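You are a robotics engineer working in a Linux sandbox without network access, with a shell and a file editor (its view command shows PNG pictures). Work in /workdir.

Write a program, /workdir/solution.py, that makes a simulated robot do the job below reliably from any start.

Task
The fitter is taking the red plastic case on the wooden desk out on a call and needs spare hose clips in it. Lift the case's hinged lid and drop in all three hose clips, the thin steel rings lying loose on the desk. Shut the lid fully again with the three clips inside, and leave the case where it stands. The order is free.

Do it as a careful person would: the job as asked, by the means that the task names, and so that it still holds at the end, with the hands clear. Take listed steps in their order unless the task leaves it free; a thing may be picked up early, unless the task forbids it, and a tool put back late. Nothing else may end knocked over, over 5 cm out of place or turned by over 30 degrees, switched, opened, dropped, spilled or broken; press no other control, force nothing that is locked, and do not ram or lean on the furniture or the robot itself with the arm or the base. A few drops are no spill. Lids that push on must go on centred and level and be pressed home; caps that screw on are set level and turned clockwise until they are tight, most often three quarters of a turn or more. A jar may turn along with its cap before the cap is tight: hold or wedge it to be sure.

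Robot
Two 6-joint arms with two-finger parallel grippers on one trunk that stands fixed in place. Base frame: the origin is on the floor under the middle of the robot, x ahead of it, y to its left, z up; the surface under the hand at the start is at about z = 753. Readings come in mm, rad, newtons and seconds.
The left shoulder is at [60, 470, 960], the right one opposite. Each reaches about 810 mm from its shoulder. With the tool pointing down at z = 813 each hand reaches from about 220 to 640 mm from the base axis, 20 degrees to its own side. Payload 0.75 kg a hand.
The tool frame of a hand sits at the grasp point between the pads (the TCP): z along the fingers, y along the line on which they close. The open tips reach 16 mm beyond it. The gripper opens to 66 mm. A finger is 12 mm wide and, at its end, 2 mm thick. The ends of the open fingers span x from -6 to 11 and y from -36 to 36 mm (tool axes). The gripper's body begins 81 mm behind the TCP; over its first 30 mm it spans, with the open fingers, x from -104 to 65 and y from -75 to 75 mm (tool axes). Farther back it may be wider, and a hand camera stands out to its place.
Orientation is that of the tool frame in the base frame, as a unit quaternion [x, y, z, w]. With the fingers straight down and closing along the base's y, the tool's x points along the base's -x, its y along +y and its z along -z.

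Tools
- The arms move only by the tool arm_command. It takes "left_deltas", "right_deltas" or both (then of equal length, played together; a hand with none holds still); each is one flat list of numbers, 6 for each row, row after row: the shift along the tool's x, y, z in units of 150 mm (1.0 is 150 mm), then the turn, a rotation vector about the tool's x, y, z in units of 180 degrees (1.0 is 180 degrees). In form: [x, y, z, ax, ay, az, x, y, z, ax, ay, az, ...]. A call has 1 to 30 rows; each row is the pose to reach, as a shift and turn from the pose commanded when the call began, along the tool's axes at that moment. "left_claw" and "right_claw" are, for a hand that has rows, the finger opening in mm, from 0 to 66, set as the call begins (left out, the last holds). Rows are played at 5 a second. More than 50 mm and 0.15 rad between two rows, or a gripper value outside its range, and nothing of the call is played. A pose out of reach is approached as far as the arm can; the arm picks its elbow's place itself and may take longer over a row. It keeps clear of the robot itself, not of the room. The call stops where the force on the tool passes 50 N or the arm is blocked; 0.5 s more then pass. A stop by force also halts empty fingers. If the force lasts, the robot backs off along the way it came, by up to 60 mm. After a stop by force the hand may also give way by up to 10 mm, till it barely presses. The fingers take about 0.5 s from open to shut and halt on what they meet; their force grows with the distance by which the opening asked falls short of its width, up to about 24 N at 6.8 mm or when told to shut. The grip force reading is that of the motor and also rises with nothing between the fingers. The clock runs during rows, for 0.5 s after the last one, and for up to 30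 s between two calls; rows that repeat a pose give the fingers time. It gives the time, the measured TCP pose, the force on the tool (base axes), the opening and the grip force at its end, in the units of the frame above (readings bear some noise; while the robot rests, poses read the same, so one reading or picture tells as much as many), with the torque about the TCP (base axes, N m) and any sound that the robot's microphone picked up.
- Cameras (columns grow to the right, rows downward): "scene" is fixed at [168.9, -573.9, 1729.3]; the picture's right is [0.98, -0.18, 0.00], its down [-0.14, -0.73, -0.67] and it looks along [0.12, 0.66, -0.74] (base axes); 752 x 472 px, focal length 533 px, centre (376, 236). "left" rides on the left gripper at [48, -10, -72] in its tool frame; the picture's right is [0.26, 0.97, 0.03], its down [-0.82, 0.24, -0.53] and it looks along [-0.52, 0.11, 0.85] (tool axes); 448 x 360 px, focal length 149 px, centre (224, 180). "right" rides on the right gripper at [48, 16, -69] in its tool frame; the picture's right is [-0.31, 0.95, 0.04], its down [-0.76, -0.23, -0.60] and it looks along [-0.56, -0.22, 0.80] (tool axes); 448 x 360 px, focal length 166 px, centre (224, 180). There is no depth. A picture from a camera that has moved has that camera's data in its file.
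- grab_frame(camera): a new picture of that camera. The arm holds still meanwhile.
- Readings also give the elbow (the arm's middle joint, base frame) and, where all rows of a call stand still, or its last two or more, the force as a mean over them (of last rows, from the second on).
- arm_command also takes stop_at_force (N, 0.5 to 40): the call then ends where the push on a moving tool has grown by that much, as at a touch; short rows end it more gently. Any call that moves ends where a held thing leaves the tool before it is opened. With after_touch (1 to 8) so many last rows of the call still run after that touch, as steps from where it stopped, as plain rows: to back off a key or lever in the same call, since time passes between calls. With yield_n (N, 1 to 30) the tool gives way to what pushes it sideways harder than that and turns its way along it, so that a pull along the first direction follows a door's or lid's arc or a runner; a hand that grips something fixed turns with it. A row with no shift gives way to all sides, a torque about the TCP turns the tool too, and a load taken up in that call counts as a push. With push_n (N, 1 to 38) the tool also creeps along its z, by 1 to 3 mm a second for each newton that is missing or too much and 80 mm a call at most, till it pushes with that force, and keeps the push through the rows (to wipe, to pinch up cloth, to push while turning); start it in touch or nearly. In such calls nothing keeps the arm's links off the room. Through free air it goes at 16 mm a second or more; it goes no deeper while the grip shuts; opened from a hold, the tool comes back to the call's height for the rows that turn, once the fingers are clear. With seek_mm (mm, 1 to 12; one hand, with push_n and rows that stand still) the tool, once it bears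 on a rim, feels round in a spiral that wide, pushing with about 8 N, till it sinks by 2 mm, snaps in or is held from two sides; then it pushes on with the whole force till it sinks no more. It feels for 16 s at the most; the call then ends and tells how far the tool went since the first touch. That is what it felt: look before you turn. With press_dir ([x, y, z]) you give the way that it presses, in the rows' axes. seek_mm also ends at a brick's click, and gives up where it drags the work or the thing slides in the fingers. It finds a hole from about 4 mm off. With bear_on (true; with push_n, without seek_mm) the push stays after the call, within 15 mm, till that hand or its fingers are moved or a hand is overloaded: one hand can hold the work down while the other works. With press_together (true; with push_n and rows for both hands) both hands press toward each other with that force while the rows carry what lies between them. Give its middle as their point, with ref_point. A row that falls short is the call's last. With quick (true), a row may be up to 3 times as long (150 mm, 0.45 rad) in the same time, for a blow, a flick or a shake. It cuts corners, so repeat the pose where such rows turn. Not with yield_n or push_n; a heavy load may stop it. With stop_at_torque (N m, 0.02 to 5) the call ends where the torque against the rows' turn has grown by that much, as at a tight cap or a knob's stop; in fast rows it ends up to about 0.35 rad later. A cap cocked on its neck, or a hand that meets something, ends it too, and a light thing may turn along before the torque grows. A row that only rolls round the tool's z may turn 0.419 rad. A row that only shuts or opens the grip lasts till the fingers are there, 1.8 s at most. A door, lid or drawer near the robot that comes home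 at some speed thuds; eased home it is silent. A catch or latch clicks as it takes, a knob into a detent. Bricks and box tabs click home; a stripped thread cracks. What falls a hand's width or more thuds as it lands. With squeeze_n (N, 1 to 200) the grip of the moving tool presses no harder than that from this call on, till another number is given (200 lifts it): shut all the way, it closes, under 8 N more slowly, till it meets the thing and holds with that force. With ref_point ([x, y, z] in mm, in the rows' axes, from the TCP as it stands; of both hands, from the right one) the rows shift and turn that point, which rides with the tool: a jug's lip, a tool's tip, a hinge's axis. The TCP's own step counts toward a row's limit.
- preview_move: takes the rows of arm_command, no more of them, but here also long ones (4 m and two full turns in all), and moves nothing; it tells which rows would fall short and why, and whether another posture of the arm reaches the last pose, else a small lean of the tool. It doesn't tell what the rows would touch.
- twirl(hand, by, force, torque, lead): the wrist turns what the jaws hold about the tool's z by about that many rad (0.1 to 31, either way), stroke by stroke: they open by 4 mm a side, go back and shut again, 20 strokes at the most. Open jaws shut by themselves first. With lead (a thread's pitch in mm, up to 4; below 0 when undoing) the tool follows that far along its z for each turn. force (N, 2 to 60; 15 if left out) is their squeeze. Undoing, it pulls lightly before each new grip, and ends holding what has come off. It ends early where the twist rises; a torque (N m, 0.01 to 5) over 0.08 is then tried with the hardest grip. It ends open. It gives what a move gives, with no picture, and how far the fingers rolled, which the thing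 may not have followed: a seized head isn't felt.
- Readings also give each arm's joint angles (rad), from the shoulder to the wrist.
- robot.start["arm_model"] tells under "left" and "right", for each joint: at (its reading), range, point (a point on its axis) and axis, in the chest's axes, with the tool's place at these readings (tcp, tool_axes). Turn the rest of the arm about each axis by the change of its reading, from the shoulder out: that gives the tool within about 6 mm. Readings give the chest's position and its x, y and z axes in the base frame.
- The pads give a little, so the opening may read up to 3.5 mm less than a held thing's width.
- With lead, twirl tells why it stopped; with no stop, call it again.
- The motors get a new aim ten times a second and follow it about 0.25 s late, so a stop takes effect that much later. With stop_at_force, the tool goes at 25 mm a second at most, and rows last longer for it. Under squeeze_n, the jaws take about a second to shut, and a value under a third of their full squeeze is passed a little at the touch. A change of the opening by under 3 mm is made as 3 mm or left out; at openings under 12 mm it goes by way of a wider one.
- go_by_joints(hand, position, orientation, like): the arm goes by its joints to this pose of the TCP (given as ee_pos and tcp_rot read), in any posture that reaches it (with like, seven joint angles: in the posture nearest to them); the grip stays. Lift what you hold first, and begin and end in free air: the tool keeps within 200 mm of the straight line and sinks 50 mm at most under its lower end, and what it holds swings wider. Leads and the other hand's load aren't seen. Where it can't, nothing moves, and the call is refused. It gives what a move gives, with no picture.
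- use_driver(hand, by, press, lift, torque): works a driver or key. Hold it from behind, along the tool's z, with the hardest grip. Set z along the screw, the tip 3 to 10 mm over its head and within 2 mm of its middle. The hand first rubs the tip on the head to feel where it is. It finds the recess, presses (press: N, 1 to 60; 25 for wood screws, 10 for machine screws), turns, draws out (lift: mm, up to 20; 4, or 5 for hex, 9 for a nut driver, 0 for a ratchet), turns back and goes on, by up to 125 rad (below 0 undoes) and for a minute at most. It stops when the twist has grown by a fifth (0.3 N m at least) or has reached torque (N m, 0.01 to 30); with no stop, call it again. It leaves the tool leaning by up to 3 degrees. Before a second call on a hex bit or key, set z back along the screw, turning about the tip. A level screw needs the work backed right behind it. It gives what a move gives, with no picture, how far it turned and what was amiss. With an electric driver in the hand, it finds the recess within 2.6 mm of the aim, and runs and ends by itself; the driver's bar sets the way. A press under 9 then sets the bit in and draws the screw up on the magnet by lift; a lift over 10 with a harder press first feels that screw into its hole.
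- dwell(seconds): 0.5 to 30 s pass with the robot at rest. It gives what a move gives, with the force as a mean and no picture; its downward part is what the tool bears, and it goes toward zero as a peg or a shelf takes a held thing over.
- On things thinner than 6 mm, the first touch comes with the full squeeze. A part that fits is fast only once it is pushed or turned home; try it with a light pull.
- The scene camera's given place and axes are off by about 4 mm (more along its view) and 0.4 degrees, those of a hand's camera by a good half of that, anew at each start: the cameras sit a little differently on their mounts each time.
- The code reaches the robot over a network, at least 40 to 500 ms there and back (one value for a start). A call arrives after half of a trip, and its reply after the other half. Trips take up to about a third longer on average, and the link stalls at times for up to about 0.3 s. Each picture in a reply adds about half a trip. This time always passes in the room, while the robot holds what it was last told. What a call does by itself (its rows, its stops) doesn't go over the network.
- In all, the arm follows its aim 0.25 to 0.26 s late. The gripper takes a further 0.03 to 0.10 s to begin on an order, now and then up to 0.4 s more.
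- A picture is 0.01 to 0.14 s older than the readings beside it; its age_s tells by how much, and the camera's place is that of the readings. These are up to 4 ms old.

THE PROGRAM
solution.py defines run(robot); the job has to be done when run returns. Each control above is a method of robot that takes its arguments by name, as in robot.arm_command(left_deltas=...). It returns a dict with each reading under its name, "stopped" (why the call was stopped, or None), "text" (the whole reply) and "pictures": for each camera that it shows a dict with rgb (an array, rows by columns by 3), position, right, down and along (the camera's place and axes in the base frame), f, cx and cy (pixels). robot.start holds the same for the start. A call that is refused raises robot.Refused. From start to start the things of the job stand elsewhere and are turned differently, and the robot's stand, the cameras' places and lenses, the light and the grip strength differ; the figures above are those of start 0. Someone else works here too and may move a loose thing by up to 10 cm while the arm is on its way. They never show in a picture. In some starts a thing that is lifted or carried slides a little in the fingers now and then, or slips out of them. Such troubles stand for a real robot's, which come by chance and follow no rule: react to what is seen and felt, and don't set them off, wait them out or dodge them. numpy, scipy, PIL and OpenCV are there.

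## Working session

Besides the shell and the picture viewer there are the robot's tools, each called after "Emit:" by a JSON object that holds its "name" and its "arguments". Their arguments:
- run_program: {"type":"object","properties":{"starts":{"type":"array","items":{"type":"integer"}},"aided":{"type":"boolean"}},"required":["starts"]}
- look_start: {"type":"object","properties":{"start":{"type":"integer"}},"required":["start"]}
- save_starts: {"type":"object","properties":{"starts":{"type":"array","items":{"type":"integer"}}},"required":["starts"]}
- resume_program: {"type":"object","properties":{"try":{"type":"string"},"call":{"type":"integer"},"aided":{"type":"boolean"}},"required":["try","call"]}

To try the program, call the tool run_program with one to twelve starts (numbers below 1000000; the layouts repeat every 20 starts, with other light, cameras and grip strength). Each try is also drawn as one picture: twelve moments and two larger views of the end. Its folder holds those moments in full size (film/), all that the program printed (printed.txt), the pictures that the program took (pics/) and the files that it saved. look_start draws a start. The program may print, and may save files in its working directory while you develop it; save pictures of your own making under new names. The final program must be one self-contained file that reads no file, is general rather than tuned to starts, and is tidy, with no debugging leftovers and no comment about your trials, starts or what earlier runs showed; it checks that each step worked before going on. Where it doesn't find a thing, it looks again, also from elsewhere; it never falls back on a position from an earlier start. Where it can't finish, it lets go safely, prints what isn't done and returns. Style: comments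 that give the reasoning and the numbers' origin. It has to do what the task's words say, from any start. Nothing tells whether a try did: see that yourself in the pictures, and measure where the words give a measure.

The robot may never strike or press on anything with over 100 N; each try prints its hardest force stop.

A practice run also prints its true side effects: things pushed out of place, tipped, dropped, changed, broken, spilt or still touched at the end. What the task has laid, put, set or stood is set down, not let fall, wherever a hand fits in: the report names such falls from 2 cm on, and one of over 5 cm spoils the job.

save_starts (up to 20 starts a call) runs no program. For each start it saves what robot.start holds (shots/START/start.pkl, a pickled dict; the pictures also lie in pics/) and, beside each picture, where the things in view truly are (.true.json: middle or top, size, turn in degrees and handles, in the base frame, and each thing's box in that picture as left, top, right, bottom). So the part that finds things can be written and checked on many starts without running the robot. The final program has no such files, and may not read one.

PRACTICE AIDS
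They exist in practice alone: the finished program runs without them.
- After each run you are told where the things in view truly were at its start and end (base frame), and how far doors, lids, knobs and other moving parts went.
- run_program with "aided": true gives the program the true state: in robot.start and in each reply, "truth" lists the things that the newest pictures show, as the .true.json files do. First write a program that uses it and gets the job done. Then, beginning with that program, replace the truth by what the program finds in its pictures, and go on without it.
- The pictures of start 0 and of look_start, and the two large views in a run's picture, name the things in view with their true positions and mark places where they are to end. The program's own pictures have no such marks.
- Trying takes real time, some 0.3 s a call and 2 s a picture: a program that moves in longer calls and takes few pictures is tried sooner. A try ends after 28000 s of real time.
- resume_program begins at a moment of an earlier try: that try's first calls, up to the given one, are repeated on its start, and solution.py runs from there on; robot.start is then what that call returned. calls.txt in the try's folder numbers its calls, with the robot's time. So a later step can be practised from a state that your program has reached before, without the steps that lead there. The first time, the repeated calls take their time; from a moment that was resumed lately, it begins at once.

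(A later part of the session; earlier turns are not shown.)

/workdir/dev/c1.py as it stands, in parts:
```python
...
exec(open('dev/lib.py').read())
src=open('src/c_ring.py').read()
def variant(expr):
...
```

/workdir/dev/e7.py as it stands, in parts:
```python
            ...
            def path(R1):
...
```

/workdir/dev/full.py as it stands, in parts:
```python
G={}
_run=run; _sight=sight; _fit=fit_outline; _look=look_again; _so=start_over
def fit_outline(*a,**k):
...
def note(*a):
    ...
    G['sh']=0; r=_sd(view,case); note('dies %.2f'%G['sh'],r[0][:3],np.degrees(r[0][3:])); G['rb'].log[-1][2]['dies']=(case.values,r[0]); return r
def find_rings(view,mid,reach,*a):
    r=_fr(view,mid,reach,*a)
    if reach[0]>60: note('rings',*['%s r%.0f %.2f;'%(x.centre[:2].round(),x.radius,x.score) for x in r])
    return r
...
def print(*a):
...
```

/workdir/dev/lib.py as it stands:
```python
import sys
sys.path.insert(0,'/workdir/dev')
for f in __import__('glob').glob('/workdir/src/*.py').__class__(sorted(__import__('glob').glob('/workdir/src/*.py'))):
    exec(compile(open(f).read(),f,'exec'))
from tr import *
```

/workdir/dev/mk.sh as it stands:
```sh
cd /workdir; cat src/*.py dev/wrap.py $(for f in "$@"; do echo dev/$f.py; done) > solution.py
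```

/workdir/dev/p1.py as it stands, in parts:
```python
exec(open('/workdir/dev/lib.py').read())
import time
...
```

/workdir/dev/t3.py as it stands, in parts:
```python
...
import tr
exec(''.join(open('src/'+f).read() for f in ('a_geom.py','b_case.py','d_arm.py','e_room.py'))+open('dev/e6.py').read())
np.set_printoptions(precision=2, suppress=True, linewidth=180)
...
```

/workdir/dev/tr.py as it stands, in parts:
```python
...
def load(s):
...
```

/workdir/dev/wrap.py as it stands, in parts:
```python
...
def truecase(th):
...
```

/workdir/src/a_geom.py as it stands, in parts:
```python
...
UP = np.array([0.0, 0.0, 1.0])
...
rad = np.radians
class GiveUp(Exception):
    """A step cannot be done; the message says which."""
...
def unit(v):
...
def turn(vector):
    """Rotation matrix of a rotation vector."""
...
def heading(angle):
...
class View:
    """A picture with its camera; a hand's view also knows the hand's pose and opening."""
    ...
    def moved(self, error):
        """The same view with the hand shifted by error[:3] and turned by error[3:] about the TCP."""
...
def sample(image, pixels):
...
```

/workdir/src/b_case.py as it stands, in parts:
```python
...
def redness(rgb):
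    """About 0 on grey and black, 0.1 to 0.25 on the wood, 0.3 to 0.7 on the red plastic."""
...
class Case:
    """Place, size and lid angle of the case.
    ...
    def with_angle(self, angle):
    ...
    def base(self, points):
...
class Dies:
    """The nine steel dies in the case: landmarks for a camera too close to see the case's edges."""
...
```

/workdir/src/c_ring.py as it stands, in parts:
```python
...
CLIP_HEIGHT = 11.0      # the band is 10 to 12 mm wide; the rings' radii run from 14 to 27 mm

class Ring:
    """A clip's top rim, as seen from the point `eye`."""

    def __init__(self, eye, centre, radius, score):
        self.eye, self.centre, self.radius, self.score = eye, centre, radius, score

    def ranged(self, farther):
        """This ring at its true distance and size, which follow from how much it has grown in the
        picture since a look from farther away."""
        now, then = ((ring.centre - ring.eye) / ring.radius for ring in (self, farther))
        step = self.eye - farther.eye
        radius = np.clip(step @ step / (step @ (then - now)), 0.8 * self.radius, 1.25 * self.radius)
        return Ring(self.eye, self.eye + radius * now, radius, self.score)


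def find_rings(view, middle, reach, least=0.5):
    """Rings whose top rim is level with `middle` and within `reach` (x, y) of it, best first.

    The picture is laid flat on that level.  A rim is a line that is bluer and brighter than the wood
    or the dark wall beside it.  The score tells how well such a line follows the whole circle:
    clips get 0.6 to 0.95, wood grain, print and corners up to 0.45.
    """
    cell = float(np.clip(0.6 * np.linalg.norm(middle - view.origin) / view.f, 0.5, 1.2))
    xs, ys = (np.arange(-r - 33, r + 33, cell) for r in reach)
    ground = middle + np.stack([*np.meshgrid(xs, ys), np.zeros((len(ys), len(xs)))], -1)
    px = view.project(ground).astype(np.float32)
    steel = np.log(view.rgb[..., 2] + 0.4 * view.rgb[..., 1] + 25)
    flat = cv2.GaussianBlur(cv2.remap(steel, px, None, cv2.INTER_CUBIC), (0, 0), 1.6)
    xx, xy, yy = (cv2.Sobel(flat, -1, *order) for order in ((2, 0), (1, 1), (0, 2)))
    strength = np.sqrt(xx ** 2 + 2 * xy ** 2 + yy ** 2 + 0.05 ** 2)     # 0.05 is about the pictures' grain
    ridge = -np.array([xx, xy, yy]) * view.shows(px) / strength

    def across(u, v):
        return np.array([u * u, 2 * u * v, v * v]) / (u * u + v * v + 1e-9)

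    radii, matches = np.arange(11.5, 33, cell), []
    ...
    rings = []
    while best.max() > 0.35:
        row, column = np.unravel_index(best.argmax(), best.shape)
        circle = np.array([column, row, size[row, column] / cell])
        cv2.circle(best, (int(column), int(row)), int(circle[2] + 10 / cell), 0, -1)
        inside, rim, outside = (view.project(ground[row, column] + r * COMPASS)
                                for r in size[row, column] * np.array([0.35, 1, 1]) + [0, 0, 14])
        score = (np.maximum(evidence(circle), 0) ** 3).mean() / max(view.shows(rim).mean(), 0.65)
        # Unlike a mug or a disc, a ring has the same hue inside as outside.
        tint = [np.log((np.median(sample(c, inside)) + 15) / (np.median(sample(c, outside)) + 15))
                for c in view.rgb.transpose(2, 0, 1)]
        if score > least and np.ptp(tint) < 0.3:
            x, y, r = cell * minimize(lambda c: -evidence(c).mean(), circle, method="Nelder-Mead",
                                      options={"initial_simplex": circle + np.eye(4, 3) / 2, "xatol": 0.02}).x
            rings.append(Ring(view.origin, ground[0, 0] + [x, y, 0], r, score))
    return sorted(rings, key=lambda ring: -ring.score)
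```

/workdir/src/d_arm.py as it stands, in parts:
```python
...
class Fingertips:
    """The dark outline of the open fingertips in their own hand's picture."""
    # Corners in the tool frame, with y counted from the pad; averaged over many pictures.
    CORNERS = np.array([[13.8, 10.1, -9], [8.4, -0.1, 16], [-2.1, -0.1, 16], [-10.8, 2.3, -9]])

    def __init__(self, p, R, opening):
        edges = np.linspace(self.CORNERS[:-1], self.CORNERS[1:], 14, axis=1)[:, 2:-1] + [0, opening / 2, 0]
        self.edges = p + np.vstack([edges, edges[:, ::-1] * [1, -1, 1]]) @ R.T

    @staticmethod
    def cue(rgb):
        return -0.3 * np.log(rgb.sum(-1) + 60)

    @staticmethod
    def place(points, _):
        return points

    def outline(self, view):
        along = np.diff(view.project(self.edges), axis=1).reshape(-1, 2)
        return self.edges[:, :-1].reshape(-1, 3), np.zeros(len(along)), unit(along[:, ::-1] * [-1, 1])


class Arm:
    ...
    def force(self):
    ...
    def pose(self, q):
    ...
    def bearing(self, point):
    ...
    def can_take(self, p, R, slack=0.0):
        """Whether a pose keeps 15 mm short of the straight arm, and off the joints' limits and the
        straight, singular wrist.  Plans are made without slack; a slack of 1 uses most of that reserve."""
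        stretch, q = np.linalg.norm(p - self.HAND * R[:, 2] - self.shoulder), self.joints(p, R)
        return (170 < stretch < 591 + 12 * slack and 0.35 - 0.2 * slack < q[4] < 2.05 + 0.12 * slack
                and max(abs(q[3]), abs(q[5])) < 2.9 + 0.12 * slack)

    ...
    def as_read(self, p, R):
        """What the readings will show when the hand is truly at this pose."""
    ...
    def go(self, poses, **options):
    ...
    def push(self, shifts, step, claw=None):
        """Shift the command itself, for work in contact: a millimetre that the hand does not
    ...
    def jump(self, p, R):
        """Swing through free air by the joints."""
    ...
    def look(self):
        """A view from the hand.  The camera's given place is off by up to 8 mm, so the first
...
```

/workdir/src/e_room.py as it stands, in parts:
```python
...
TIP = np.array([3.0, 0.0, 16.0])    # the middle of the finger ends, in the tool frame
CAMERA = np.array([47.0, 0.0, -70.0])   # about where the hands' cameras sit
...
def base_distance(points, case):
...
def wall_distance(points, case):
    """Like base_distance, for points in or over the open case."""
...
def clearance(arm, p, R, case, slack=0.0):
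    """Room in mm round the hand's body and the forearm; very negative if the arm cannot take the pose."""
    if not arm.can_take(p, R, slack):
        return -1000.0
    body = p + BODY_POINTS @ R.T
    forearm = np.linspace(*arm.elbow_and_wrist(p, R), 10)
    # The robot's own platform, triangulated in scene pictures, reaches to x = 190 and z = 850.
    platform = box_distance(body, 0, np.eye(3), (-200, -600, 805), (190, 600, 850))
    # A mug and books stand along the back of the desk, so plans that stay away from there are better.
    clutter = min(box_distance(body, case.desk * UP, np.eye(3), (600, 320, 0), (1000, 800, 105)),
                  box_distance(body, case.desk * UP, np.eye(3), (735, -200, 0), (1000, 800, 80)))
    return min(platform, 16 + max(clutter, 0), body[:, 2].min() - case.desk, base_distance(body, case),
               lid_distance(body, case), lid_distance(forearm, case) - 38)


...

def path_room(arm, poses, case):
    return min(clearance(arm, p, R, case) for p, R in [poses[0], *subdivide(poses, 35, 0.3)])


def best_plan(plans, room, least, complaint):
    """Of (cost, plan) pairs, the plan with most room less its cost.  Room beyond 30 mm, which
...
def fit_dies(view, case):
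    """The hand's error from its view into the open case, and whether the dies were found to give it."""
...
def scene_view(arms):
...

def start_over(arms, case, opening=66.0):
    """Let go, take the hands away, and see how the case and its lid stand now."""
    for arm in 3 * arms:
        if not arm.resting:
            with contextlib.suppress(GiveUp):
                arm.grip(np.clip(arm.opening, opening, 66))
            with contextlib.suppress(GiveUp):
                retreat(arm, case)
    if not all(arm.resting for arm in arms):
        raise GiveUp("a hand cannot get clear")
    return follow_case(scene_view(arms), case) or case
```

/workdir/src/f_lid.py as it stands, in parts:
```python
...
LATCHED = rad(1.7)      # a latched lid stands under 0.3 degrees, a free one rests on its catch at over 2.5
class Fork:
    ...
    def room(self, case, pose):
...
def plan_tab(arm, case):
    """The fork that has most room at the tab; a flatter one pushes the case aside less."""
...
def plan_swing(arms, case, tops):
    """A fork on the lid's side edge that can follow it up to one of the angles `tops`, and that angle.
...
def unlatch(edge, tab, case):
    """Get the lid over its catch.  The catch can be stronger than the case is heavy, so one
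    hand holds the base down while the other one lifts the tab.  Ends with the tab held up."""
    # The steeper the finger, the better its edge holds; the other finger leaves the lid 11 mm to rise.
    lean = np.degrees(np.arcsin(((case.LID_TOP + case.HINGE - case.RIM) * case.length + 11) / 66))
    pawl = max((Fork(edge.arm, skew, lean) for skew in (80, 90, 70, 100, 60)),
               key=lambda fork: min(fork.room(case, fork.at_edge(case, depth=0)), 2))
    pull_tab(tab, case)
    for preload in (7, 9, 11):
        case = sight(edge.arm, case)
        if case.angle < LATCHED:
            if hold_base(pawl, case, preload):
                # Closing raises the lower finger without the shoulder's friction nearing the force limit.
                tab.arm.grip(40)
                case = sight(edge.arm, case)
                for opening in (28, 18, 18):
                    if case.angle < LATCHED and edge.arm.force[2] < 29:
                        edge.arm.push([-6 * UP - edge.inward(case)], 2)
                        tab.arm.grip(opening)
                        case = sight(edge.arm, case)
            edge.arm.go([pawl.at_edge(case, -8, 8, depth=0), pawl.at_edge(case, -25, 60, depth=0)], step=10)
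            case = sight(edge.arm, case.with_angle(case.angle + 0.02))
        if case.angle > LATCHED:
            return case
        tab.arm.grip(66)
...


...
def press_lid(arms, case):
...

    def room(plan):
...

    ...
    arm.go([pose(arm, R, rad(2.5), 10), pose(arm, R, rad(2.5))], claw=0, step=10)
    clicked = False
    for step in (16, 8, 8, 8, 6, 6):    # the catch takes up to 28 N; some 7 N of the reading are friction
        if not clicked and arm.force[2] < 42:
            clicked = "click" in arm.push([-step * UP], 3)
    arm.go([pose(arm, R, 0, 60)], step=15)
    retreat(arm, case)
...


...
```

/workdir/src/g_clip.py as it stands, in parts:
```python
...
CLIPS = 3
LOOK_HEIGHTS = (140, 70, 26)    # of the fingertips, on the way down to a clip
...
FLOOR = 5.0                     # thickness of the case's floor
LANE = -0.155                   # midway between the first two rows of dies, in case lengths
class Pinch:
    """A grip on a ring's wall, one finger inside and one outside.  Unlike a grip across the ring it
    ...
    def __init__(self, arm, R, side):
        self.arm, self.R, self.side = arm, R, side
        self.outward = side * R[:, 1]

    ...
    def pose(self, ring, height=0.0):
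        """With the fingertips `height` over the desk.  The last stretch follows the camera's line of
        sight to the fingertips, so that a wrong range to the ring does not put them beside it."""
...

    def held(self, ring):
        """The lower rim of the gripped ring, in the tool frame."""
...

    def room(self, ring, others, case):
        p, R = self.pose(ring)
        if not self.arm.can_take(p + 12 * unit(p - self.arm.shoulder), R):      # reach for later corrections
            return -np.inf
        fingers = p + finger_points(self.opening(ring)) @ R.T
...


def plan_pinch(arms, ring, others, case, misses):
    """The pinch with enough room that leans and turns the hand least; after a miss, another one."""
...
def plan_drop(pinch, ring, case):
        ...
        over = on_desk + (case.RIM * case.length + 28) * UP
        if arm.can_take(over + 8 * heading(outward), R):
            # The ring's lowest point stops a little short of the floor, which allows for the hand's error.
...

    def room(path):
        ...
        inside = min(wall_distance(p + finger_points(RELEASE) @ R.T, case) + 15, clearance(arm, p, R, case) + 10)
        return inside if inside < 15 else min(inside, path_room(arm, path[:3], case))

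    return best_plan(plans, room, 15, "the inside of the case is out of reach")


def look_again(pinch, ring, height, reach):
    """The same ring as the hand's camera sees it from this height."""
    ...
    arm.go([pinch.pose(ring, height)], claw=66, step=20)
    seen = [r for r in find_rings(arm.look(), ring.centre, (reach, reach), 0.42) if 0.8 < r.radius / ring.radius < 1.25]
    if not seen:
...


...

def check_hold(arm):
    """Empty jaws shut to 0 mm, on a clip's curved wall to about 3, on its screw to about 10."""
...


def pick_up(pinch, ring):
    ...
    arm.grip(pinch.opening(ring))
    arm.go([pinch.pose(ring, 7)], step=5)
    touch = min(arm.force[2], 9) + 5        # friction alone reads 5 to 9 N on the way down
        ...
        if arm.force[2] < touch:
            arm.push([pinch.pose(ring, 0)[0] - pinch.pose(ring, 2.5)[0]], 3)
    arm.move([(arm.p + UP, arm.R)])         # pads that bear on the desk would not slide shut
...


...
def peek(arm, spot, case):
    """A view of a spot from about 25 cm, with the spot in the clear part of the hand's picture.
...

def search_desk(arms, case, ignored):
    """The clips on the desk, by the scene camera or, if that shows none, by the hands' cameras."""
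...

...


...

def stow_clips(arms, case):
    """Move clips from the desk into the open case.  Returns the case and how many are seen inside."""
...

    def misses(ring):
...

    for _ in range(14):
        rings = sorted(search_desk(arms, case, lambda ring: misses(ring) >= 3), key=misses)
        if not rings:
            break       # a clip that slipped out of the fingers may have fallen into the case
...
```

```bash
cd /workdir && for s in 201 208; do echo == $s; grep -v "ring\|dies" runs/029_start$s/notes.txt | cut -c1-150; done; python dev/lg.py 029_start201 'list(range(14,46))+list(range(120,145))';  python dev/lg.py 029_start208 'list(range(14,48))+list(range(134,160))'
```

```text
== 201
8 r 0.81 a0.0 err [-2.5  1.2  4.6] [0.5 3.5 0.1] F [ 1. -1.  2.] [5. 1. 5.]
11 l 0.96 a0.0 err [-2.   2.5 -0.8] [ 1.6 -1.7  0.1] F [-4.  7.  9.] [5. 1. 5.]
13 l 0.78 a0.0 err [-0.4  1.7 -1.4] [ 1.2 -1.5 -0.5] F [-5.  7.  9.] [ 5. -0.  5.]
15 l 0.83 a0.0 err [-3.3  4.8 -0.7] [ 1.5 -6.6 -2.5] F [-6.  9.  9.] [4. 0. 5.]
19 r 0.83 a0.0 err [ 0.2 -1.7  3.5] [0.6 3.1 0.3] F [  9. -12. -26.] [4. 1. 5.]
21 r 0.96 a0.0 err [ 0.6 -2.9  2.3] [ 0.2  2.9 -0.5] F [  9. -12. -26.] [-3. -3. -8.]
23 r 0.92 a0.0 err [ 1.  -2.9  2.4] [ 0.   3.1 -0.4] F [  9. -12. -25.] [-10.  -8.   5.]
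25 r 0.91 a0.0 err [-1.7 -5.5  2.8] [ 0.1  2.9 -0.6] F [  7.  -5. -23.] [-13. -13.  15.]
27 r 0.93 a2.6 err [-3.  -6.6  4.4] [-0.1  3.1 -0.4] F [  3.   2. -18.] [-13. -13.  13.]
29 r 0.96 a3.3 err [-2.8 -7.4  6.6] [-0.1  3.5 -0.6] F [  3.  -3. -14.] [13.  6. -8.]
31 r 0.82 a3.1 err [-4.2 -6.3  6.4] [0.3 2.8 0.2] F [  3.  -3. -15.] [-9. -1.  7.]
33 r 0.79 a4.8 err [-3.7 -9.8  7.2] [1.7 3.1 0.3] F [  3.  -3. -15.] [-10.  -5.   7.]
42 r 0.80 a54.5 err [-4.7 -6.8 18.7] [-1.9  3.   0.1] F [ 4. -1. -7.] [26.  4.  1.]
45 follow 1.00 [ 4.5  7.7  0.  -0.4  0.  -2. ]
123 r 0.88 a54.0 err [3.1 1.3 4.7] [-0.9  4.5 -0.3] F [ 9. -0.  4.] [-3.  1. -7.]
125 r 0.82 a56.1 err [12.2 -1.2 12.7] [-1.2  5.   0.2] F [ 8. -1.  3.] [-23.  -4.  -3.]
127 r 0.89 a56.3 err [14.8  0.3 10.9] [-1.3  5.4  0.3] F [10. -1.  4.] [-13.  -5.  -1.]
130 r 0.81 a10.7 err [ 1.6  1.9 12.2] [0.3 5.1 0. ] F [ 8. -1.  4.] [6. 2. 5.]
136 r 1.00 a3.6 err [ 4.8 -1.2  2.4] [-1.8  0.7 -3.7] F [ 9. -0.  4.] [22. 25.  8.]
142 PRINT    >> 142 heard: click
149 r 0.84 a0.0 err [-7.5 -3.3  4.8] [0.5 3.4 0.3] F [ 8. -1.  3.] [4. 1. 6.]
151 PRINT The clips are in the case and its lid is shut.
== 208
8 l 0.94 a0.0 err [-9.9  1.2 -5.1] [ 1.8 -0.1 -0.8] F [-10.   2.   6.] [14.  2. 11.]
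11 r 0.94 a0.0 err [-15.2   7.    4. ] [-0.5 -0.6  2.2] F [-10.   2.   6.] [1. 3. 7.]
13 r 0.92 a0.0 err [-14.5   9.4   0.3] [ 0.  -0.7  2.2] F [-11.   2.   6.] [ -4. -11.   8.]
15 r 0.95 a0.0 err [-14.3   9.4  -0. ] [-0.  -0.7  2.3] F [-10.   3.   6.] [ -6. -13.   6.]
21 l 0.95 a0.0 err [-8.5  2.9 -5.2] [ 1.8 -0.2 -1.2] F [-10.   3.   6.] [  7.  18. -28.]
23 l 0.98 a0.0 err [-6.8  4.  -3.1] [ 1.7 -1.  -1.1] F [ 1.  1. -9.] [  8.  17. -27.]
25 l 0.96 a0.0 err [-7.2  4.  -3.2] [ 1.6 -1.  -1.1] F [-9.  6.  6.] [  8.  19. -27.]
27 l 0.97 a0.0 err [-9.7  6.9 -3.3] [ 1.6 -0.9 -1. ] F [-10.  11.  17.] [  6.  13. -24.]
29 l 0.99 a2.8 err [-11.2   7.2  -2.6] [ 1.5 -0.8 -0.7] F [-8. 11. 13.] [  3.   4. -19.]
31 l 0.95 a3.9 err [-10.    7.4  -1.8] [ 1.4 -0.5 -0.6] F [13. -6. -8.] [  2.   3. -13.]
33 l 0.92 a4.1 err [-13.9   5.8  -3.6] [ 2.1  0.1 -0.9] F [-11.   1.   7.] [  1.   1. -14.]
35 l 0.92 a4.1 err [-14.2   5.3  -3.5] [ 2.2  0.1 -0.8] F [-9.  5.  8.] [  2.   3. -13.]
44 l 0.80 a55.9 err [-4.5  2.6  1.7] [1.8 1.  1.1] F [ 6. -3. -3.] [ 2.  0. -9.]
47 follow 1.00 [ 7.1 -6.9  0.  -0.6  0.  -2.1]
136 l 0.88 a55.8 err [ 3.1 -5.1  1.7] [1.9 0.8 0.6] F [ 2. -1. -7.] [13.  1.  7.]
138 l 0.84 a56.0 err [ 3.6 -5.6  1.8] [1.8 0.9 0.7] F [-26.   6.  -2.] [13. -0.  8.]
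140 l 0.84 a56.2 err [ 3.9 -5.9  2.2] [1.8 0.9 0.6] F [26. -5. -1.] [13.  1.  8.]
144 l 0.86 a13.6 err [-10.9  -3.6  -3.1] [ 3.1 -0.3 -0.3] F [3. 1. 4.] [13.  1.  8.]
150 l 1.00 a5.8 err [-7.3 -0.7 -5.2] [-1.1 -2.1 -0.8] F [ 17. -20.   5.] [13.  2.  8.]
156 PRINT    >> 156 heard: click
163 l 0.94 a0.0 err [-14.7   5.5  -5.1] [ 1.8 -0.2 -1. ] F [-2.  2.  5.] [12.  1.  8.]
165 PRINT The clips are in the case and its lid is shut.
14 arm l 17.4 [357.3  12.9 841.3] lead [ 1.2 -3.3  4.8] F [-6.4  9.3  8.9]  65.9 0.1 
16 arm l 20.2 [366.6 -10.6 844.5] lead [ 1.6 -3.4 25.5] F [  6.9  -6.7 -14. ]  65.9 0.1 
17 arm l 21.9 [365.9  -8.  846.7] lead [ 2.3 -6.  39.3] F [  8.  -10.8 -21.9]  65.9 0.2 
18 arm l 22.9 [365.   -7.3 846.7] lead [ 3.2 -6.7 43.3] F [  9.4 -11.5 -25.7]  65.9 0.7 
20 arm r 26.3 [ 417.6 -174.5  865.6] lead [ 6.   3.7 19. ] F [-3.  -2.6 -8.2]  65.9 0.1 
22 arm r 27.9 [ 417.4 -154.9  852.9] lead [5.3 2.8 5.8] F [-10.5  -7.9   5. ]  65.9 0.1 
24 arm r 33.9 [ 423.8 -145.   842.6] lead [-0.   5.6 -1.5] F [-13.3 -13.2  15.4]  65.5 0.1 
26 arm l 36.2 [366.5  -5.3 850.3] lead [ 1.7 -8.7 39.7] F [  2.8   1.8 -17.6] 40.0 41.2 3.9 
28 arm r 39.3 [ 421.2 -204.6  877. ] lead [ 1.5  0.7 16.1] F [13.1  5.8 -7.9]  65.9 0.1 
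30 arm r 42.7 [ 424.6 -193.4  854.2] lead [3.8 0.7 4.5] F [-8.7 -1.3  7.1]  65.9 0.0 
32 arm r 44.8 [ 425.9 -171.4  846.3] lead [4.4 2.7 3.9] F [-9.5 -5.   7.1]  65.9 0.1 
34 arm r 47.8 [ 429.2 -130.6  848.4] lead [4.2 2.1 5.5] F [-11.2  -6.9   6.7]  65.9 0.1 
35 arm l 49.7 [365.4  -7.6 859.1] lead [ 2.8 -6.4 30.9] F [ 0.9  0.5 -8.4] 66.0 65.9 0.1 
36 arm l 51.0 [367.3 -11.  847.5] lead [ 4.2 -2.2  6.8] F [-7.2  7.2 10.2]  65.9 0.0 
37 arm l 53.7 [346.9  45.6 983.7] lead [ 1.7 -0.9 23.9] F [  1.6   0.7 -12.9]  65.9 0.1 
38 go_ l 57.6 [ 304.2  469.1 1150.5] lead  F [ 2.2 -1.  -7.1]  65.9 0.2 
39 arm r 64.2 [ 571.5 -142.7 1073.9] lead [ 1.6 -1.4 17.7] F [-28.6  -5.9  -9.7]  65.9 0.0 
40 arm r 65.1 [ 572.  -142.7 1074.3] lead [ 1.1 -1.4 17.3] F [-29.5  -6.6 -10.2]  65.9 0.1 
41 arm r 67.8 [ 557.2 -231.6 1074.2] lead [-5.3 -2.3 25.6] F [25.6  4.5  0.7]  65.9 0.0 
43 arm r 70.1 [ 558.2 -260.9 1082.1] lead [-4.8 -0.7 29. ] F [-1.5  0.7 -8.7]  65.9 0.1 
44 go_ r 72.4 [ 306.  -468.6 1155.2] lead  F [12.4  0.9  9.7]  65.9 0.1 
120 go_ r 201.1 [ 303.9 -469.7 1150.4] lead  F [ 2.6  1.  -7.4]  65.9 0.1 
121 go_ r 204.3 [ 559.8 -246.1 1063.1] lead  F [-20.8  -2.4  -3.1]  65.9 0.1 
122 arm r 205.4 [ 563.1 -245.7 1067.8] lead [-5.1  1.6 30.6] F [-3.4  1.1 -7.3] 66.0 65.9 0.0 
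124 arm r 207.6 [ 567.1 -207.5 1067.8] lead [ 2.3  2.3 10.8] F [-22.8  -3.9  -3.1]  65.9 0.2 
126 arm r 209.6 [ 565.9 -181.1 1062. ] lead [ 0.9  2.5 10.2] F [-13.1  -5.   -1.2]  65.9 0.2 
128 arm r 212.4 [ 565.2 -146.3 1063.2] lead [ 0.9  1.9 11.2] F [-24.4  -7.   -2.2]  65.9 0.1 
129 arm r 219.1 [ 426.7 -134.1  887.8] lead [-2.2  1.9  3. ] F [5.7 1.5 4.9]  65.9 0.1 
131 arm r 223.9 [ 423.3 -177.8  847.1] lead [ 3.4 -0.4 16.2] F [ 10.1   4.9 -12.2]  65.9 0.1 
132 arm r 225.7 [ 415.8 -206.   853.5] lead [ 3.   0.  15.8] F [ 10.6   5.  -11.7]  65.9 0.1 
133 go_ r 228.8 [ 303.7 -468.8 1150.1] lead  F [  0.2   0.8 -10.3]  65.9 0.1 
134 go_ r 230.8 [ 423.6  -68.2 1018.1] lead  F [-20.3 -22.4 -10.8]  65.9 0.0 
135 arm r 232.0 [423.2 -65.5 994.9] lead [-2.3 -0.9 26. ] F [22.2 24.9  7.5]  65.9 0.1 
137 arm r 236.0 [420.7 -66.1 878.8] lead [1.1 0.5 1. ] F [5.1 7.4 9.9] 0.0 0.0 21.6 
138 arm r 237.9 [422.4 -63.3 876.9] lead [ -0.6  -2.3 -13.1] F [ 3.8  4.9 21.1]  0.0 22.4 
139 arm r 239.2 [423.7 -61.8 875.4] lead [ -1.9  -3.8 -19.6] F [ 6.   9.7 26.7]  0.0 22.2 
140 arm r 240.4 [424.6 -60.1 873.5] lead [ -2.8  -5.5 -25.7] F [ 2.5  5.1 28.2]  0.0 22.6 
141 arm r 241.7 [425.6 -59.3 870.6] lead [ -3.8  -6.3 -30.8] F [-1.5 -0.6 29.1]  0.0 22.2 
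142 arm r 243.0 [425.9 -58.3 865.6] lead [ -4.1  -7.3 -31.8] F [-1.   0.4 30.6]  0.0 22.5 
143 arm r 244.8 [417.6 -65.6 925.8] lead [ 2.9  4.8 30.3] F [-1.1 -1.7 -9.5]  0.0 22.2 
144 arm r 246.6 [414.9 -67.7 954.8] lead [ 1.5  2.8 28.7] F [-1.1 -2.9 -9.6]  0.0 22.3 
14 arm r 17.4 [321.7  22.7 836.4] lead [3.2 3.8 6.3] F [ -6.1 -12.8   6.5]  66.0 0.1 
16 arm r 19.7 [335.9  37.7 834.6] lead [ 2.9  4.4 27.8] F [  2.7   9.  -13.3]  66.0 0.0 
17 arm r 21.3 [335.5  36.2 840.4] lead [ 3.3  5.9 38. ] F [  6.7  16.  -21. ]  66.0 0.0 
18 arm r 22.2 [335.   35.9 840.8] lead [ 3.8  6.2 41.6] F [  5.8  15.2 -22. ]  66.0 0.8 
19 arm r 23.2 [334.7  34.7 840.8] lead [ 4.1  7.4 45.6] F [  6.7  16.4 -24.9]  66.0 0.4 
20 arm r 24.2 [334.8  33.9 840.8] lead [ 4.   8.2 49.6] F [  7.4  18.  -27.5]  66.0 0.2 
22 arm l 27.7 [406.4 174.1 866.2] lead [ 6.4 -4.  20.4] F [ 0.9  1.1 -9.2]  66.0 0.0 
24 arm l 29.3 [403.  153.9 853.4] lead [ 3.6 -2.9  4.7] F [-9.4  6.1  6.1]  66.0 0.0 
26 arm l 34.8 [406.2 144.2 842.2] lead [-1.4 -4.7 -3.5] F [-10.3  11.4  16.7]  65.5 0.0 
28 arm r 37.0 [335.5  30.9 843.7] lead [ 3.3 11.2 46.7] F [  3.4   4.3 -18.8] 40.0 41.5 4.0 
30 arm l 39.9 [416.8 203.2 877.5] lead [ 2.7  0.2 16.7] F [13.  -5.5 -8. ]  66.0 0.1 
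32 arm l 43.8 [417.7 196.5 857.2] lead [ 4.3 -0.5  4.2] F [-10.6   1.    6.8]  66.0 0.1 
34 arm l 45.3 [416.3 174.  851.1] lead [ 4.1 -2.   3.5] F [-9.   5.3  7.8]  66.0 0.0 
36 arm l 48.0 [411.4 139.  850. ] lead [ 3.9 -2.2  3.6] F [-9.1  4.6  6.7]  66.0 0.0 
37 arm r 49.8 [336.2  34.7 858.9] lead [ 2.6  7.4 31.5] F [-0.7  0.8 -9. ] 66.0 65.5 0.1 
38 arm r 51.2 [335.7  39.6 838. ] lead [1.1 5.  8.1] F [ -4.7 -11.8   8.5]  65.5 0.1 
39 arm r 53.7 [318.3  16.3 978.1] lead [-0.7  3.1 29. ] F [-1.  -0.6 -9.8]  65.5 0.1 
40 go_ r 57.0 [ 304.2 -469.3 1149.5] lead  F [ 0.6  1.6 -9.4]  65.5 0.0 
41 arm l 63.5 [ 542.2  119.5 1051.9] lead [-0.6  0.3 13.7] F [-27.8   7.9  -6.7]  66.0 0.1 
42 arm l 64.3 [ 542.4  119.4 1052.2] lead [-0.8  0.4 13.4] F [-28.6   8.3  -6.4]  66.0 0.1 
43 arm l 66.9 [ 547.7  209.1 1054.7] lead [-4.4  1.1 25. ] F [ 6.3 -3.1 -2.9]  66.0 0.1 
45 arm l 68.8 [ 554.   237.4 1063.5] lead [-0.1  0.6  7.4] F [-24.1   0.8  -3. ]  66.0 0.1 
46 go_ l 71.0 [ 305.7  468.9 1154.7] lead  F [11.6 -0.1  7.5]  66.0 0.1 
134 go_ l 211.2 [ 553.2  216.6 1035.2] lead  F [-24.4   4.5  -2.6]  66.0 0.0 
135 arm l 212.2 [ 556.1  214.9 1041.5] lead [-4.5 -1.3 31.6] F [ 1.9 -1.  -6.6] 66.0 66.0 0.0 
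137 arm l 214.1 [ 553.6  178.5 1044.8] lead [ 0.  -1.2  8.5] F [-25.6   6.2  -2.5]  66.0 0.0 
139 arm l 215.9 [ 543.3  157.7 1041.9] lead [-4.7 -1.2 30.2] F [26.3 -4.8 -0.8]  66.0 0.1 
141 arm l 218.5 [ 536.4  121.3 1041.3] lead [ 0.4 -1.5  8.8] F [-18.2   7.   -0.3]  66.0 0.2 
142 arm l 225.0 [413.2 143.2 885.8] lead [-0.8 -1.3  0.2] F [3.5 1.3 5.1]  66.0 0.0 
143 arm l 225.8 [413.  143.3 885.3] lead [-0.6 -1.4  0.7] F [3.  0.8 4.5]  66.0 0.1 
145 arm l 230.2 [424.5 186.1 852.2] lead [ 3.4  0.3 18.2] F [ 10.2  -4.3 -11.4]  66.0 0.0 
146 arm l 231.9 [425.  214.5 858.9] lead [ 2.8  0.9 17.5] F [ 11.   -2.9 -11.9]  66.0 0.0 
147 go_ l 234.5 [ 304.3  468.4 1150.3] lead  F [ 3.2 -1.2 -7.6]  66.0 0.0 
148 go_ l 236.2 [ 385.6   86.9 1009.6] lead  F [-11.9  14.1  -3.9]  66.0 0.1 
149 arm l 237.2 [385.8  83.7 986.7] lead [-2.1 -0.1 24.1] F [ 16.8 -19.7   5.4]  66.0 0.1 
151 arm l 241.0 [395.2  84.5 873.7] lead [ 2.  -0.3  1.6] F [ 2.2 -1.7  6.8] 0.0 0.0 20.5 
152 arm l 242.8 [395.9  83.8 866.1] lead [ 1.3  0.4 -6.8] F [ 2.6 -4.  17.9]  0.0 19.6 
153 arm l 244.0 [397.2  82.4 864.7] lead [ -0.    1.8 -13.4] F [ 4.8 -6.3 24.1]  0.0 20.6 
154 arm l 245.2 [398.2  81.1 862.6] lead [ -1.    3.1 -19.3] F [ 0.2 -1.3 26.5]  0.0 20.7 
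155 arm l 246.3 [398.6  80.4 859.9] lead [ -1.4   3.8 -24.6] F [-3.4  1.5 27.8]  0.0 20.7 
156 arm l 247.5 [399.4  79.5 856.2] lead [ -2.2   4.7 -26.9] F [-5.4  4.9 28.9]  0.0 20.8 
157 arm l 249.5 [392.8  85.1 920.6] lead [ 1.5 -3.7 27.6] F [ 0.2  1.7 -8. ]  0.0 20.6 
158 arm l 251.2 [393.   84.7 949.8] lead [-0.3 -1.6 27.8] F [ 5.2 -6.3 -5.4]  0.0 20.4 
159 go_ l 253.0 [ 305.5  468.6 1154.4] lead  F [11.1 -1.   6.9]  0.0 20.4 
```

```bash
cd /workdir && cat > dev/ed.py <<'E'
def sub(f,a,b):
    p=f if '/' in f else 'src/'+f
    s=open(p).read(); assert s.count(a)==1,(f,a,s.count(a)); open(p,'w').write(s.replace(a,b))
def between(f,a,b,new):
    p=f if '/' in f else 'src/'+f
    s=open(p).read(); i=s.index(a); j=s.index(b,i) if b else len(s); open(p,'w').write(s[:i]+new+s[j:])
E
python - <<'E'
exec(open('dev/ed.py').read())
between('c_ring.py','class Ring:','def find_rings','''class Ring:
    """A clip's top rim, as seen from the point `eye`, with the colours seen inside and outside it."""

    def __init__(self, eye, centre, radius, score, colours):
        self.eye, self.centre, self.radius, self.score, self.colours = eye, centre, radius, score, colours

    def step_since(self, farther):
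        """The camera's step since a look from farther away, in radii, going by the pictures alone."""
        return (farther.centre - farther.eye) / farther.radius - (self.centre - self.eye) / self.radius

    def camera_tilt(self, farther):
        """The turn of the camera that makes this step agree with the one that the arm made."""
        return np.cross(unit(self.step_since(farther)), unit(self.eye - farther.eye))

    def ranged(self, farther):
        """This ring at its true distance and size, which follow from the length of that step."""
        radius = np.linalg.norm(self.eye - farther.eye) / np.linalg.norm(self.step_since(farther))
        scale = np.clip(radius / self.radius, 0.8, 1.25)
        return Ring(self.eye, self.eye + scale * (self.centre - self.eye), scale * self.radius, self.score, self.colours)


''')
sub('c_ring.py','least=0.5):','least):')
sub('c_ring.py','view.rgb[..., 1] + 25)\n','view.rgb[..., 1] + 25) - 1.5 * redness(view.rgb)\n')
between('c_ring.py','        # Unlike a mug','            x, y, r =','''        if score > least:
            colours = np.array([[np.median(sample(view.rgb[..., k], px)) for k in range(3)] for px in (inside, outside)])
''')
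sub('c_ring.py','r, score))','r, score, colours))')
sub('c_ring.py','return sorted(rings, key','return sorted((ring for ring in rings if 12.5 < ring.radius < 31), key')
sub('d_arm.py','''        return (170 < stretch < 591 + 12 * slack and 0.35 - 0.2 * slack < q[4] < 2.05 + 0.12 * slack
                and max(abs(q[3]), abs(q[5])) < 2.9 + 0.12 * slack)''','''        return (170 < stretch < 591 + 12 * slack and q[1] < 1.35 + 0.06 * slack
                and 0.35 - 0.2 * slack < q[4] < 2.05 + 0.12 * slack
                and max(abs(q[3]), abs(q[5])) < 2.9 + 0.12 * slack)''')
sub('e_room.py','    if not arm.can_take(p, R, slack):','    if not arm.can_take(*arm.as_read(p, R), slack):')
sub('e_room.py','''def path_room(arm, poses, case):
    return min(clearance(arm, p, R, case) for''','''def path_room(arm, poses, case, slack=0.0):
    return min(clearance(arm, p, R, case, slack) for''')
sub('g_clip.py','self.outward = side * R[:, 1]','self.outward = side * unit(R[:, 1] * [1, 1, 0])')
between('g_clip.py','        """With the fingertips `height`','    def held','''        """With the fingertips `height` over the desk.  Till just below the rim, the last stretch follows
        the camera's line of sight to the fingertips, so that a wrong range does not put them beside it."""
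        sight_line = self.R @ (TIP - CAMERA)
        slope = sight_line[:2] / sight_line[2]
        slope *= min(1, 0.6 / (np.linalg.norm(slope) + 1e-9))
        near = min(height, LOOK_HEIGHTS[-1])
        over_rim = near - CLIP_HEIGHT
        tip = ring.centre + ring.radius * self.outward + [*(slope * max(over_rim, -4)), over_rim]
        return tip - self.R @ TIP + (height - near) * self.R[:, 2] / self.R[2, 2], self.R

''')
sub('g_clip.py','''    def room(self, ring, others, case):
        p, R = self.pose(ring)
        if not self.arm.can_take(p + 12 * unit(p - self.arm.shoulder), R):      # reach for later corrections
''','''    def room(self, ring, others, case, reserve=12.0):
        """Room in mm round the hand on its way down, if that leaves a `reserve` of reach for corrections."""
        p, R = self.pose(ring)
        if not self.arm.can_take(p + reserve * unit(p - self.arm.shoulder), R):
''')
sub('g_clip.py','if arm.can_take(over + 8 * heading(outward), R):','if arm.can_take(*arm.as_read(over + 8 * heading(outward), R)):')
sub('g_clip.py','''        return inside if inside < 15 else min(inside, path_room(arm, path[:3], case))

    return best_plan(plans, room, 15, "the inside of the case is out of reach")''','''        return inside if inside < least else min(inside, path_room(arm, path[:3], case, 0.7))

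    least = min(15, max(clearance(arm, *start, case, 0.7), 0))     # the hand has come down through the start
    return best_plan(plans, room, least, "the inside of the case is out of reach")''')
between('g_clip.py','def look_again','def check_hold','''def same_ring(view, ring, reach):
    """A ring in a closer view, in which a finger may hide a part of it."""
    seen = [r for r in find_rings(view, ring.centre, (reach, reach), 0.42) if 0.8 < r.radius / ring.radius < 1.25]
    if not seen:
        raise GiveUp("a clip is no longer where it was seen")
    return max(seen, key=lambda r: r.score - np.linalg.norm(r.centre - ring.centre) / 100)


def close_in(arms, ring, others, case, misses):
    """Come down on a ring in stages.  Returns the pinch, and the ring where the hand's own camera
    puts it, so that the error of the hand's position cancels out."""
    for _ in range(2):
        pinch, expected = plan_pinch(arms, ring, others, case, misses), ring.centre
        arm, R = pinch.arm, pinch.R
        arm.jump(*pinch.pose(ring, LOOK_HEIGHTS[0] + 30))
        arm.go([pinch.pose(ring, LOOK_HEIGHTS[0])], step=20)
        first = arm.look()
        ring = same_ring(first, ring, 50)
        if pinch.room(ring, others, case, 0) > (-10 if np.linalg.norm(ring.centre - expected) < 35 else 15):
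            break
        arm.jump(*arm.rest)     # this pinch does not fit where the ring has turned out to be
    else:
        raise GiveUp("a clip does not stay where it was seen")
    for height in LOOK_HEIGHTS[1:]:
        arm.go([pinch.pose(ring, height)], step=20)
        views = first, arm.look()
        far, near = (same_ring(view.moved(arm.error), ring, 20) for view in views)
        arm.error = arm.error + [0, 0, 0, *near.camera_tilt(far)]
        if np.linalg.norm(arm.error) > rad(9):
            raise GiveUp("a clip has moved")
        far, near = (same_ring(view.moved(arm.error), near, 25) for view in views)
        pinch, ring = Pinch(arm, turn(arm.error[3:]) @ R, pinch.side), near.ranged(far)
    return pinch, ring


''')
sub('g_clip.py','arm.go([pinch.pose(ring, 7)], step=5)','arm.go([pinch.pose(ring, height) for height in (22, 7)], step=4)')
sub('g_clip.py','arm.push([pinch.pose(ring, 0)[0] - pinch.pose(ring, 2.5)[0]], 3)','arm.push([-2.5 * UP], 3)')
between('g_clip.py','def search_desk','def stow_clips','''def lies_on_desk(ring, case):
    """Unlike a mug or a disc, a ring has the same hue inside as outside; close to the case that must not be red."""
    tint = np.ptp(np.log((ring.colours[0] + 15) / (ring.colours[1] + 15)))
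    margin = 5 if redness(ring.colours[0]) < 0.27 else 35
    return tint < 0.3 and base_distance(ring.centre[None], case) > margin and 230 < ring.centre[0] < 770


def search_desk(arms, case, ignored):
    """The clips on the desk, by the scene camera or, if that shows none, by the hands' cameras."""
    def on_desk(view, middle, reach):
        return [ring for ring in find_rings(view, middle, reach, 0.52) if lies_on_desk(ring, case) and not ignored(ring)]

    middle = np.array([500, case.origin[1], case.desk + CLIP_HEIGHT])
    rings = on_desk(scene_view(arms), middle, (270, 600))
    for aside, ahead, arm in itertools.product((230, 430), (-130, 70), arms):
        spot = middle + [ahead, arm.side * aside, 0]
        if not rings and (view := peek(arm, spot, case)):
            rings = on_desk(view, spot, (220, 220))
    return rings


def count_inside(arms, case):
    """How many clips are seen between the dies in the case; the second hand looks only if it has to."""
    places = []
    for arm in arms:
        if len(places) < CLIPS and (view := peek(arm, case.base([LANE, 0, 0]), case)):
            view = view.moved(fit_dies(view, case)[0])
            for ring in find_rings(view, case.origin + (FLOOR + CLIP_HEIGHT) * UP, [case.length / 2] * 2, 0.45):
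                taken = np.vstack([Dies(case).middles, *places])
                if wall_distance(ring.centre[None], case) > 5 and np.linalg.norm(taken - ring.centre, axis=1).min() > 27:
                    places.append(ring.centre)
    return len(places)


''')
sub('g_clip.py','''        rings = sorted(search_desk(arms, case, lambda ring: misses(ring) >= 3), key=misses)
''','''        # A faint ring that came to nothing once is most likely none.
        rings = search_desk(arms, case, lambda ring: misses(ring) >= (4 if ring.score > 0.65 else 1))
        rings.sort(key=misses)
''')
sub('f_lid.py','''    clicked = False
    for step in (16, 8, 8, 8, 6, 6):    # the catch takes up to 28 N; some 7 N of the reading are friction
        if not clicked and arm.force[2] < 42:
            clicked = "click" in arm.push([-step * UP], 3)
''','''    clicked, spot = False, arm.p
    for step in (16, 8, 8, 8, 6, 6, 6):     # the catch takes up to 28 N; some 7 N of the reading are friction
        if not clicked and arm.force[2] < 40:
            # The soft arm slides outward by about a sixth of each step, which would drag the case along.
            back = (spot - arm.p) * [1, 1, 0] - step / 6 * heading(arm.bearing(spot))
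            clicked = "click" in arm.push([back - step * UP], 3)
''')
sub('f_lid.py','''    if case.angle > LATCHED:
        raise GiveUp("the lid has not latched")''','''    if case.angle > LATCHED:
        raise GiveUp("the lid has not latched")''')
s=open('dev/full.py').read()
s=s.replace("_look=look_again","_cl=close_in")
i=s.index('def look_again'); j=s.index('def start_over')
s=s[:i]+'''def close_in(arms,ring,*a):
    p,r=_cl(arms,ring,*a); note('ring',r.centre,r.centre-ring.centre,'r%.1f/%.1f sc%.2f'%(r.radius,ring.radius,r.score),'tilt',np.degrees(p.arm.error[3:])); return p,r
_pu=pick_up
def pick_up(p,r):
    try: _pu(p,r)
    finally: note('pick off',(p.arm.p-p.pose(r)[0])@p.R,'open',p.arm.opening)
'''+s[j:]
open('dev/full.py','w').write(s)
E
cat dev/p1.py; ls dev; cat > dev/c4.py <<'E'
exec(open('dev/lib.py').read())
from multiprocessing import Pool
src=open('src/c_ring.py').read()
g=dict(globals()); exec(src.replace(" - 1.5 * redness(view.rgb)",""),g); old=g['find_rings']
def one(s):
    d,th=load(s); v=View(d['pictures']['scene']); cs=np.array([t['centre'] for t in th if 'clip' in t['name']]).reshape(-1,3)
    try: c=Case(truecase(th))
    except: return []
    out=[]
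    for k,f in enumerate((old,find_rings)):
        for r in f(v,np.array([500,c.origin[1],761]),(270,600),0.45):
            if lies_on_desk(r,c): out.append((k,s,len(cs) and np.linalg.norm((cs-r.centre)[:,:2],axis=1).min()<30,r.score,redness(r.colours[0]),*r.centre[:2],r.radius))
    return out
o=np.array(sum(Pool(2).map(one,range(100,160)),[]),float)
for k in (0,1):
    a=o[o[:,0]==k]
    print(k,[(t,int(((a[:,2]==1)&(a[:,3]>t)).sum()),int(((a[:,2]==0)&(a[:,3]>t)).sum())) for t in(.45,.5,.52,.55,.6,.65)],np.percentile(a[a[:,2]==1,4],[0,50,90,100]))
print(a[(a[:,2]==0)&(a[:,3]>.52)])
E
python dev/c4.py
```

```text
exec(open('/workdir/dev/lib.py').read())
import time
rng=np.random.default_rng(0)
for st in range(20):
    d,th=load(st); c=Case(truecase(th)).with_angle(rad(50)); arms=[Arm(None,d,n) for n in ('left','right')]
    rings=[Ring(None,np.array([*t['centre'][:2],c.desk+11]),min(t['size'][:2])/2-1,1) for t in th if 'clip' in t['name']]
    out=''
    for r in rings:
        oth=[o for o in rings if o is not r]; t0=time.time()
        try:
            p=plan_pinch(arms,r,oth,c); out+=' | %s (%3.0f,%4.0f) lean%2.0f room%3.0f'%(p.arm.name[0],*r.centre[:2],np.degrees(np.arccos(-p.R[2,2]*.99999)),p.room(r,oth,c))
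            path=plan_drop(p,r,c); R=path[-1][1]
            out+=' drop lean%2.0f tilt%2.0f room%3.0f aside%3.0f %.1fs'%(np.degrees(np.arccos(-R[2,2]*.99999)),np.degrees(np.arccos((R@p.R.T)[2,2]*.99999)),path_room(p.arm,path,c),np.linalg.norm(path[1][0]-path[2][0]),time.time()-t0)
        except GiveUp as e: out+=' | '+str(e)
    print('%2d'%st,out)
a2.py
a3.py
a4.py
a5.py
a6.py
base.py
c1.py
c2.py
c3.py
d1.py
e1.py
e10.py
e11.py
e12.py
e13.py
e14.py
e15.py
e16.py
e17.py
e18.py
e2.py
e3.py
e4.py
e5.py
e6.py
e7.py
e8.py
e9.py
ed.py
f1.py
f2.py
fk.py
full.py
hook.py
jf.py
jl.py
kin.py
lg.py
lib.py
m.png
m2.png
mk.sh
mont.py
p1.py
picks.pkl
pre.py
r1.py
r2.py
r3.py
r4.py
r5.py
r6.py
s1.py
sheet.py
sheet0.png
sheet12.png
sheet16.png
sheet4.png
sheet8.png
src_bak4
src_old
stiff.py
sum.sh
t1.py
t10.py
t11.py
t2.py
t3.py
t4.py
t5.py
t6.py
t7.py
t8.py
t9.py
top.py
tr.py
v.py
vc.py
wrap.py
z.png
zoom.py
0 [(0.45, 172, 9), (0.5, 166, 7), (0.52, 162, 6), (0.55, 158, 5), (0.6, 141, 5), (0.65, 125, 3)] [-0.02  0.12  0.17  0.24]
1 [(0.45, 174, 10), (0.5, 167, 8), (0.52, 162, 8), (0.55, 162, 5), (0.6, 144, 5), (0.65, 132, 3)] [-0.02  0.12  0.17  0.24]
[[   1.    109.      0.      0.76    0.04  560.71 -247.35   23.71]
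 [   1.    109.      0.      0.62    0.03  500.7  -258.08   14.83]
 [   1.    136.      0.      0.52    0.1   316.78   62.39   17.28]
 [   1.    149.      0.      0.53    0.04  581.2   -18.07   15.  ]
 [   1.    154.      0.      0.68    0.07  250.5   249.09   15.7 ]
 [   1.    157.      0.      0.7     0.06  263.03  317.51   16.41]
 [   1.    158.      0.      0.64    0.19  488.92  366.52   21.37]
 [   1.    159.      0.      0.53    0.05  350.21  570.49   16.24]]
```

```bash
cd /workdir && sed -i 's/\/2-1,1) for t/\/2-1,1,None) for t/' dev/p1.py && cat >> dev/p1.py <<'E'
    c=c.with_angle(0)
    for dx in (0,20,-20):
        c2=Case(c.values+[dx,0,0,0,0,0])
        try:
            e,top=plan_swing(arms,c2,rad([55,51,47])); t=plan_tab([a for a in arms if a is not e.arm][0],c2)
            print('     ',e.arm.name[0],round(np.degrees(e.skew)),round(np.degrees(top)),end=' ')
            e=plan_swing(arms,c2,[top+rad(2)])[0]
        except GiveUp as x: print(x,end=' ')
    print()
E
python dev/p1.py; sh dev/mk.sh full
```

```text
Traceback (most recent call last):
  File "/workdir/dev/p1.py", line 11, in <module>
    p=plan_pinch(arms,r,oth,c); out+=' | %s (%3.0f,%4.0f) lean%2.0f room%3.0f'%(p.arm.name[0],*r.centre[:2],np.degrees(np.arccos(-p.R[2,2]*.99999)),p.room(r,oth,c))
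TypeError: plan_pinch() missing 1 required positional argument: 'misses'
```

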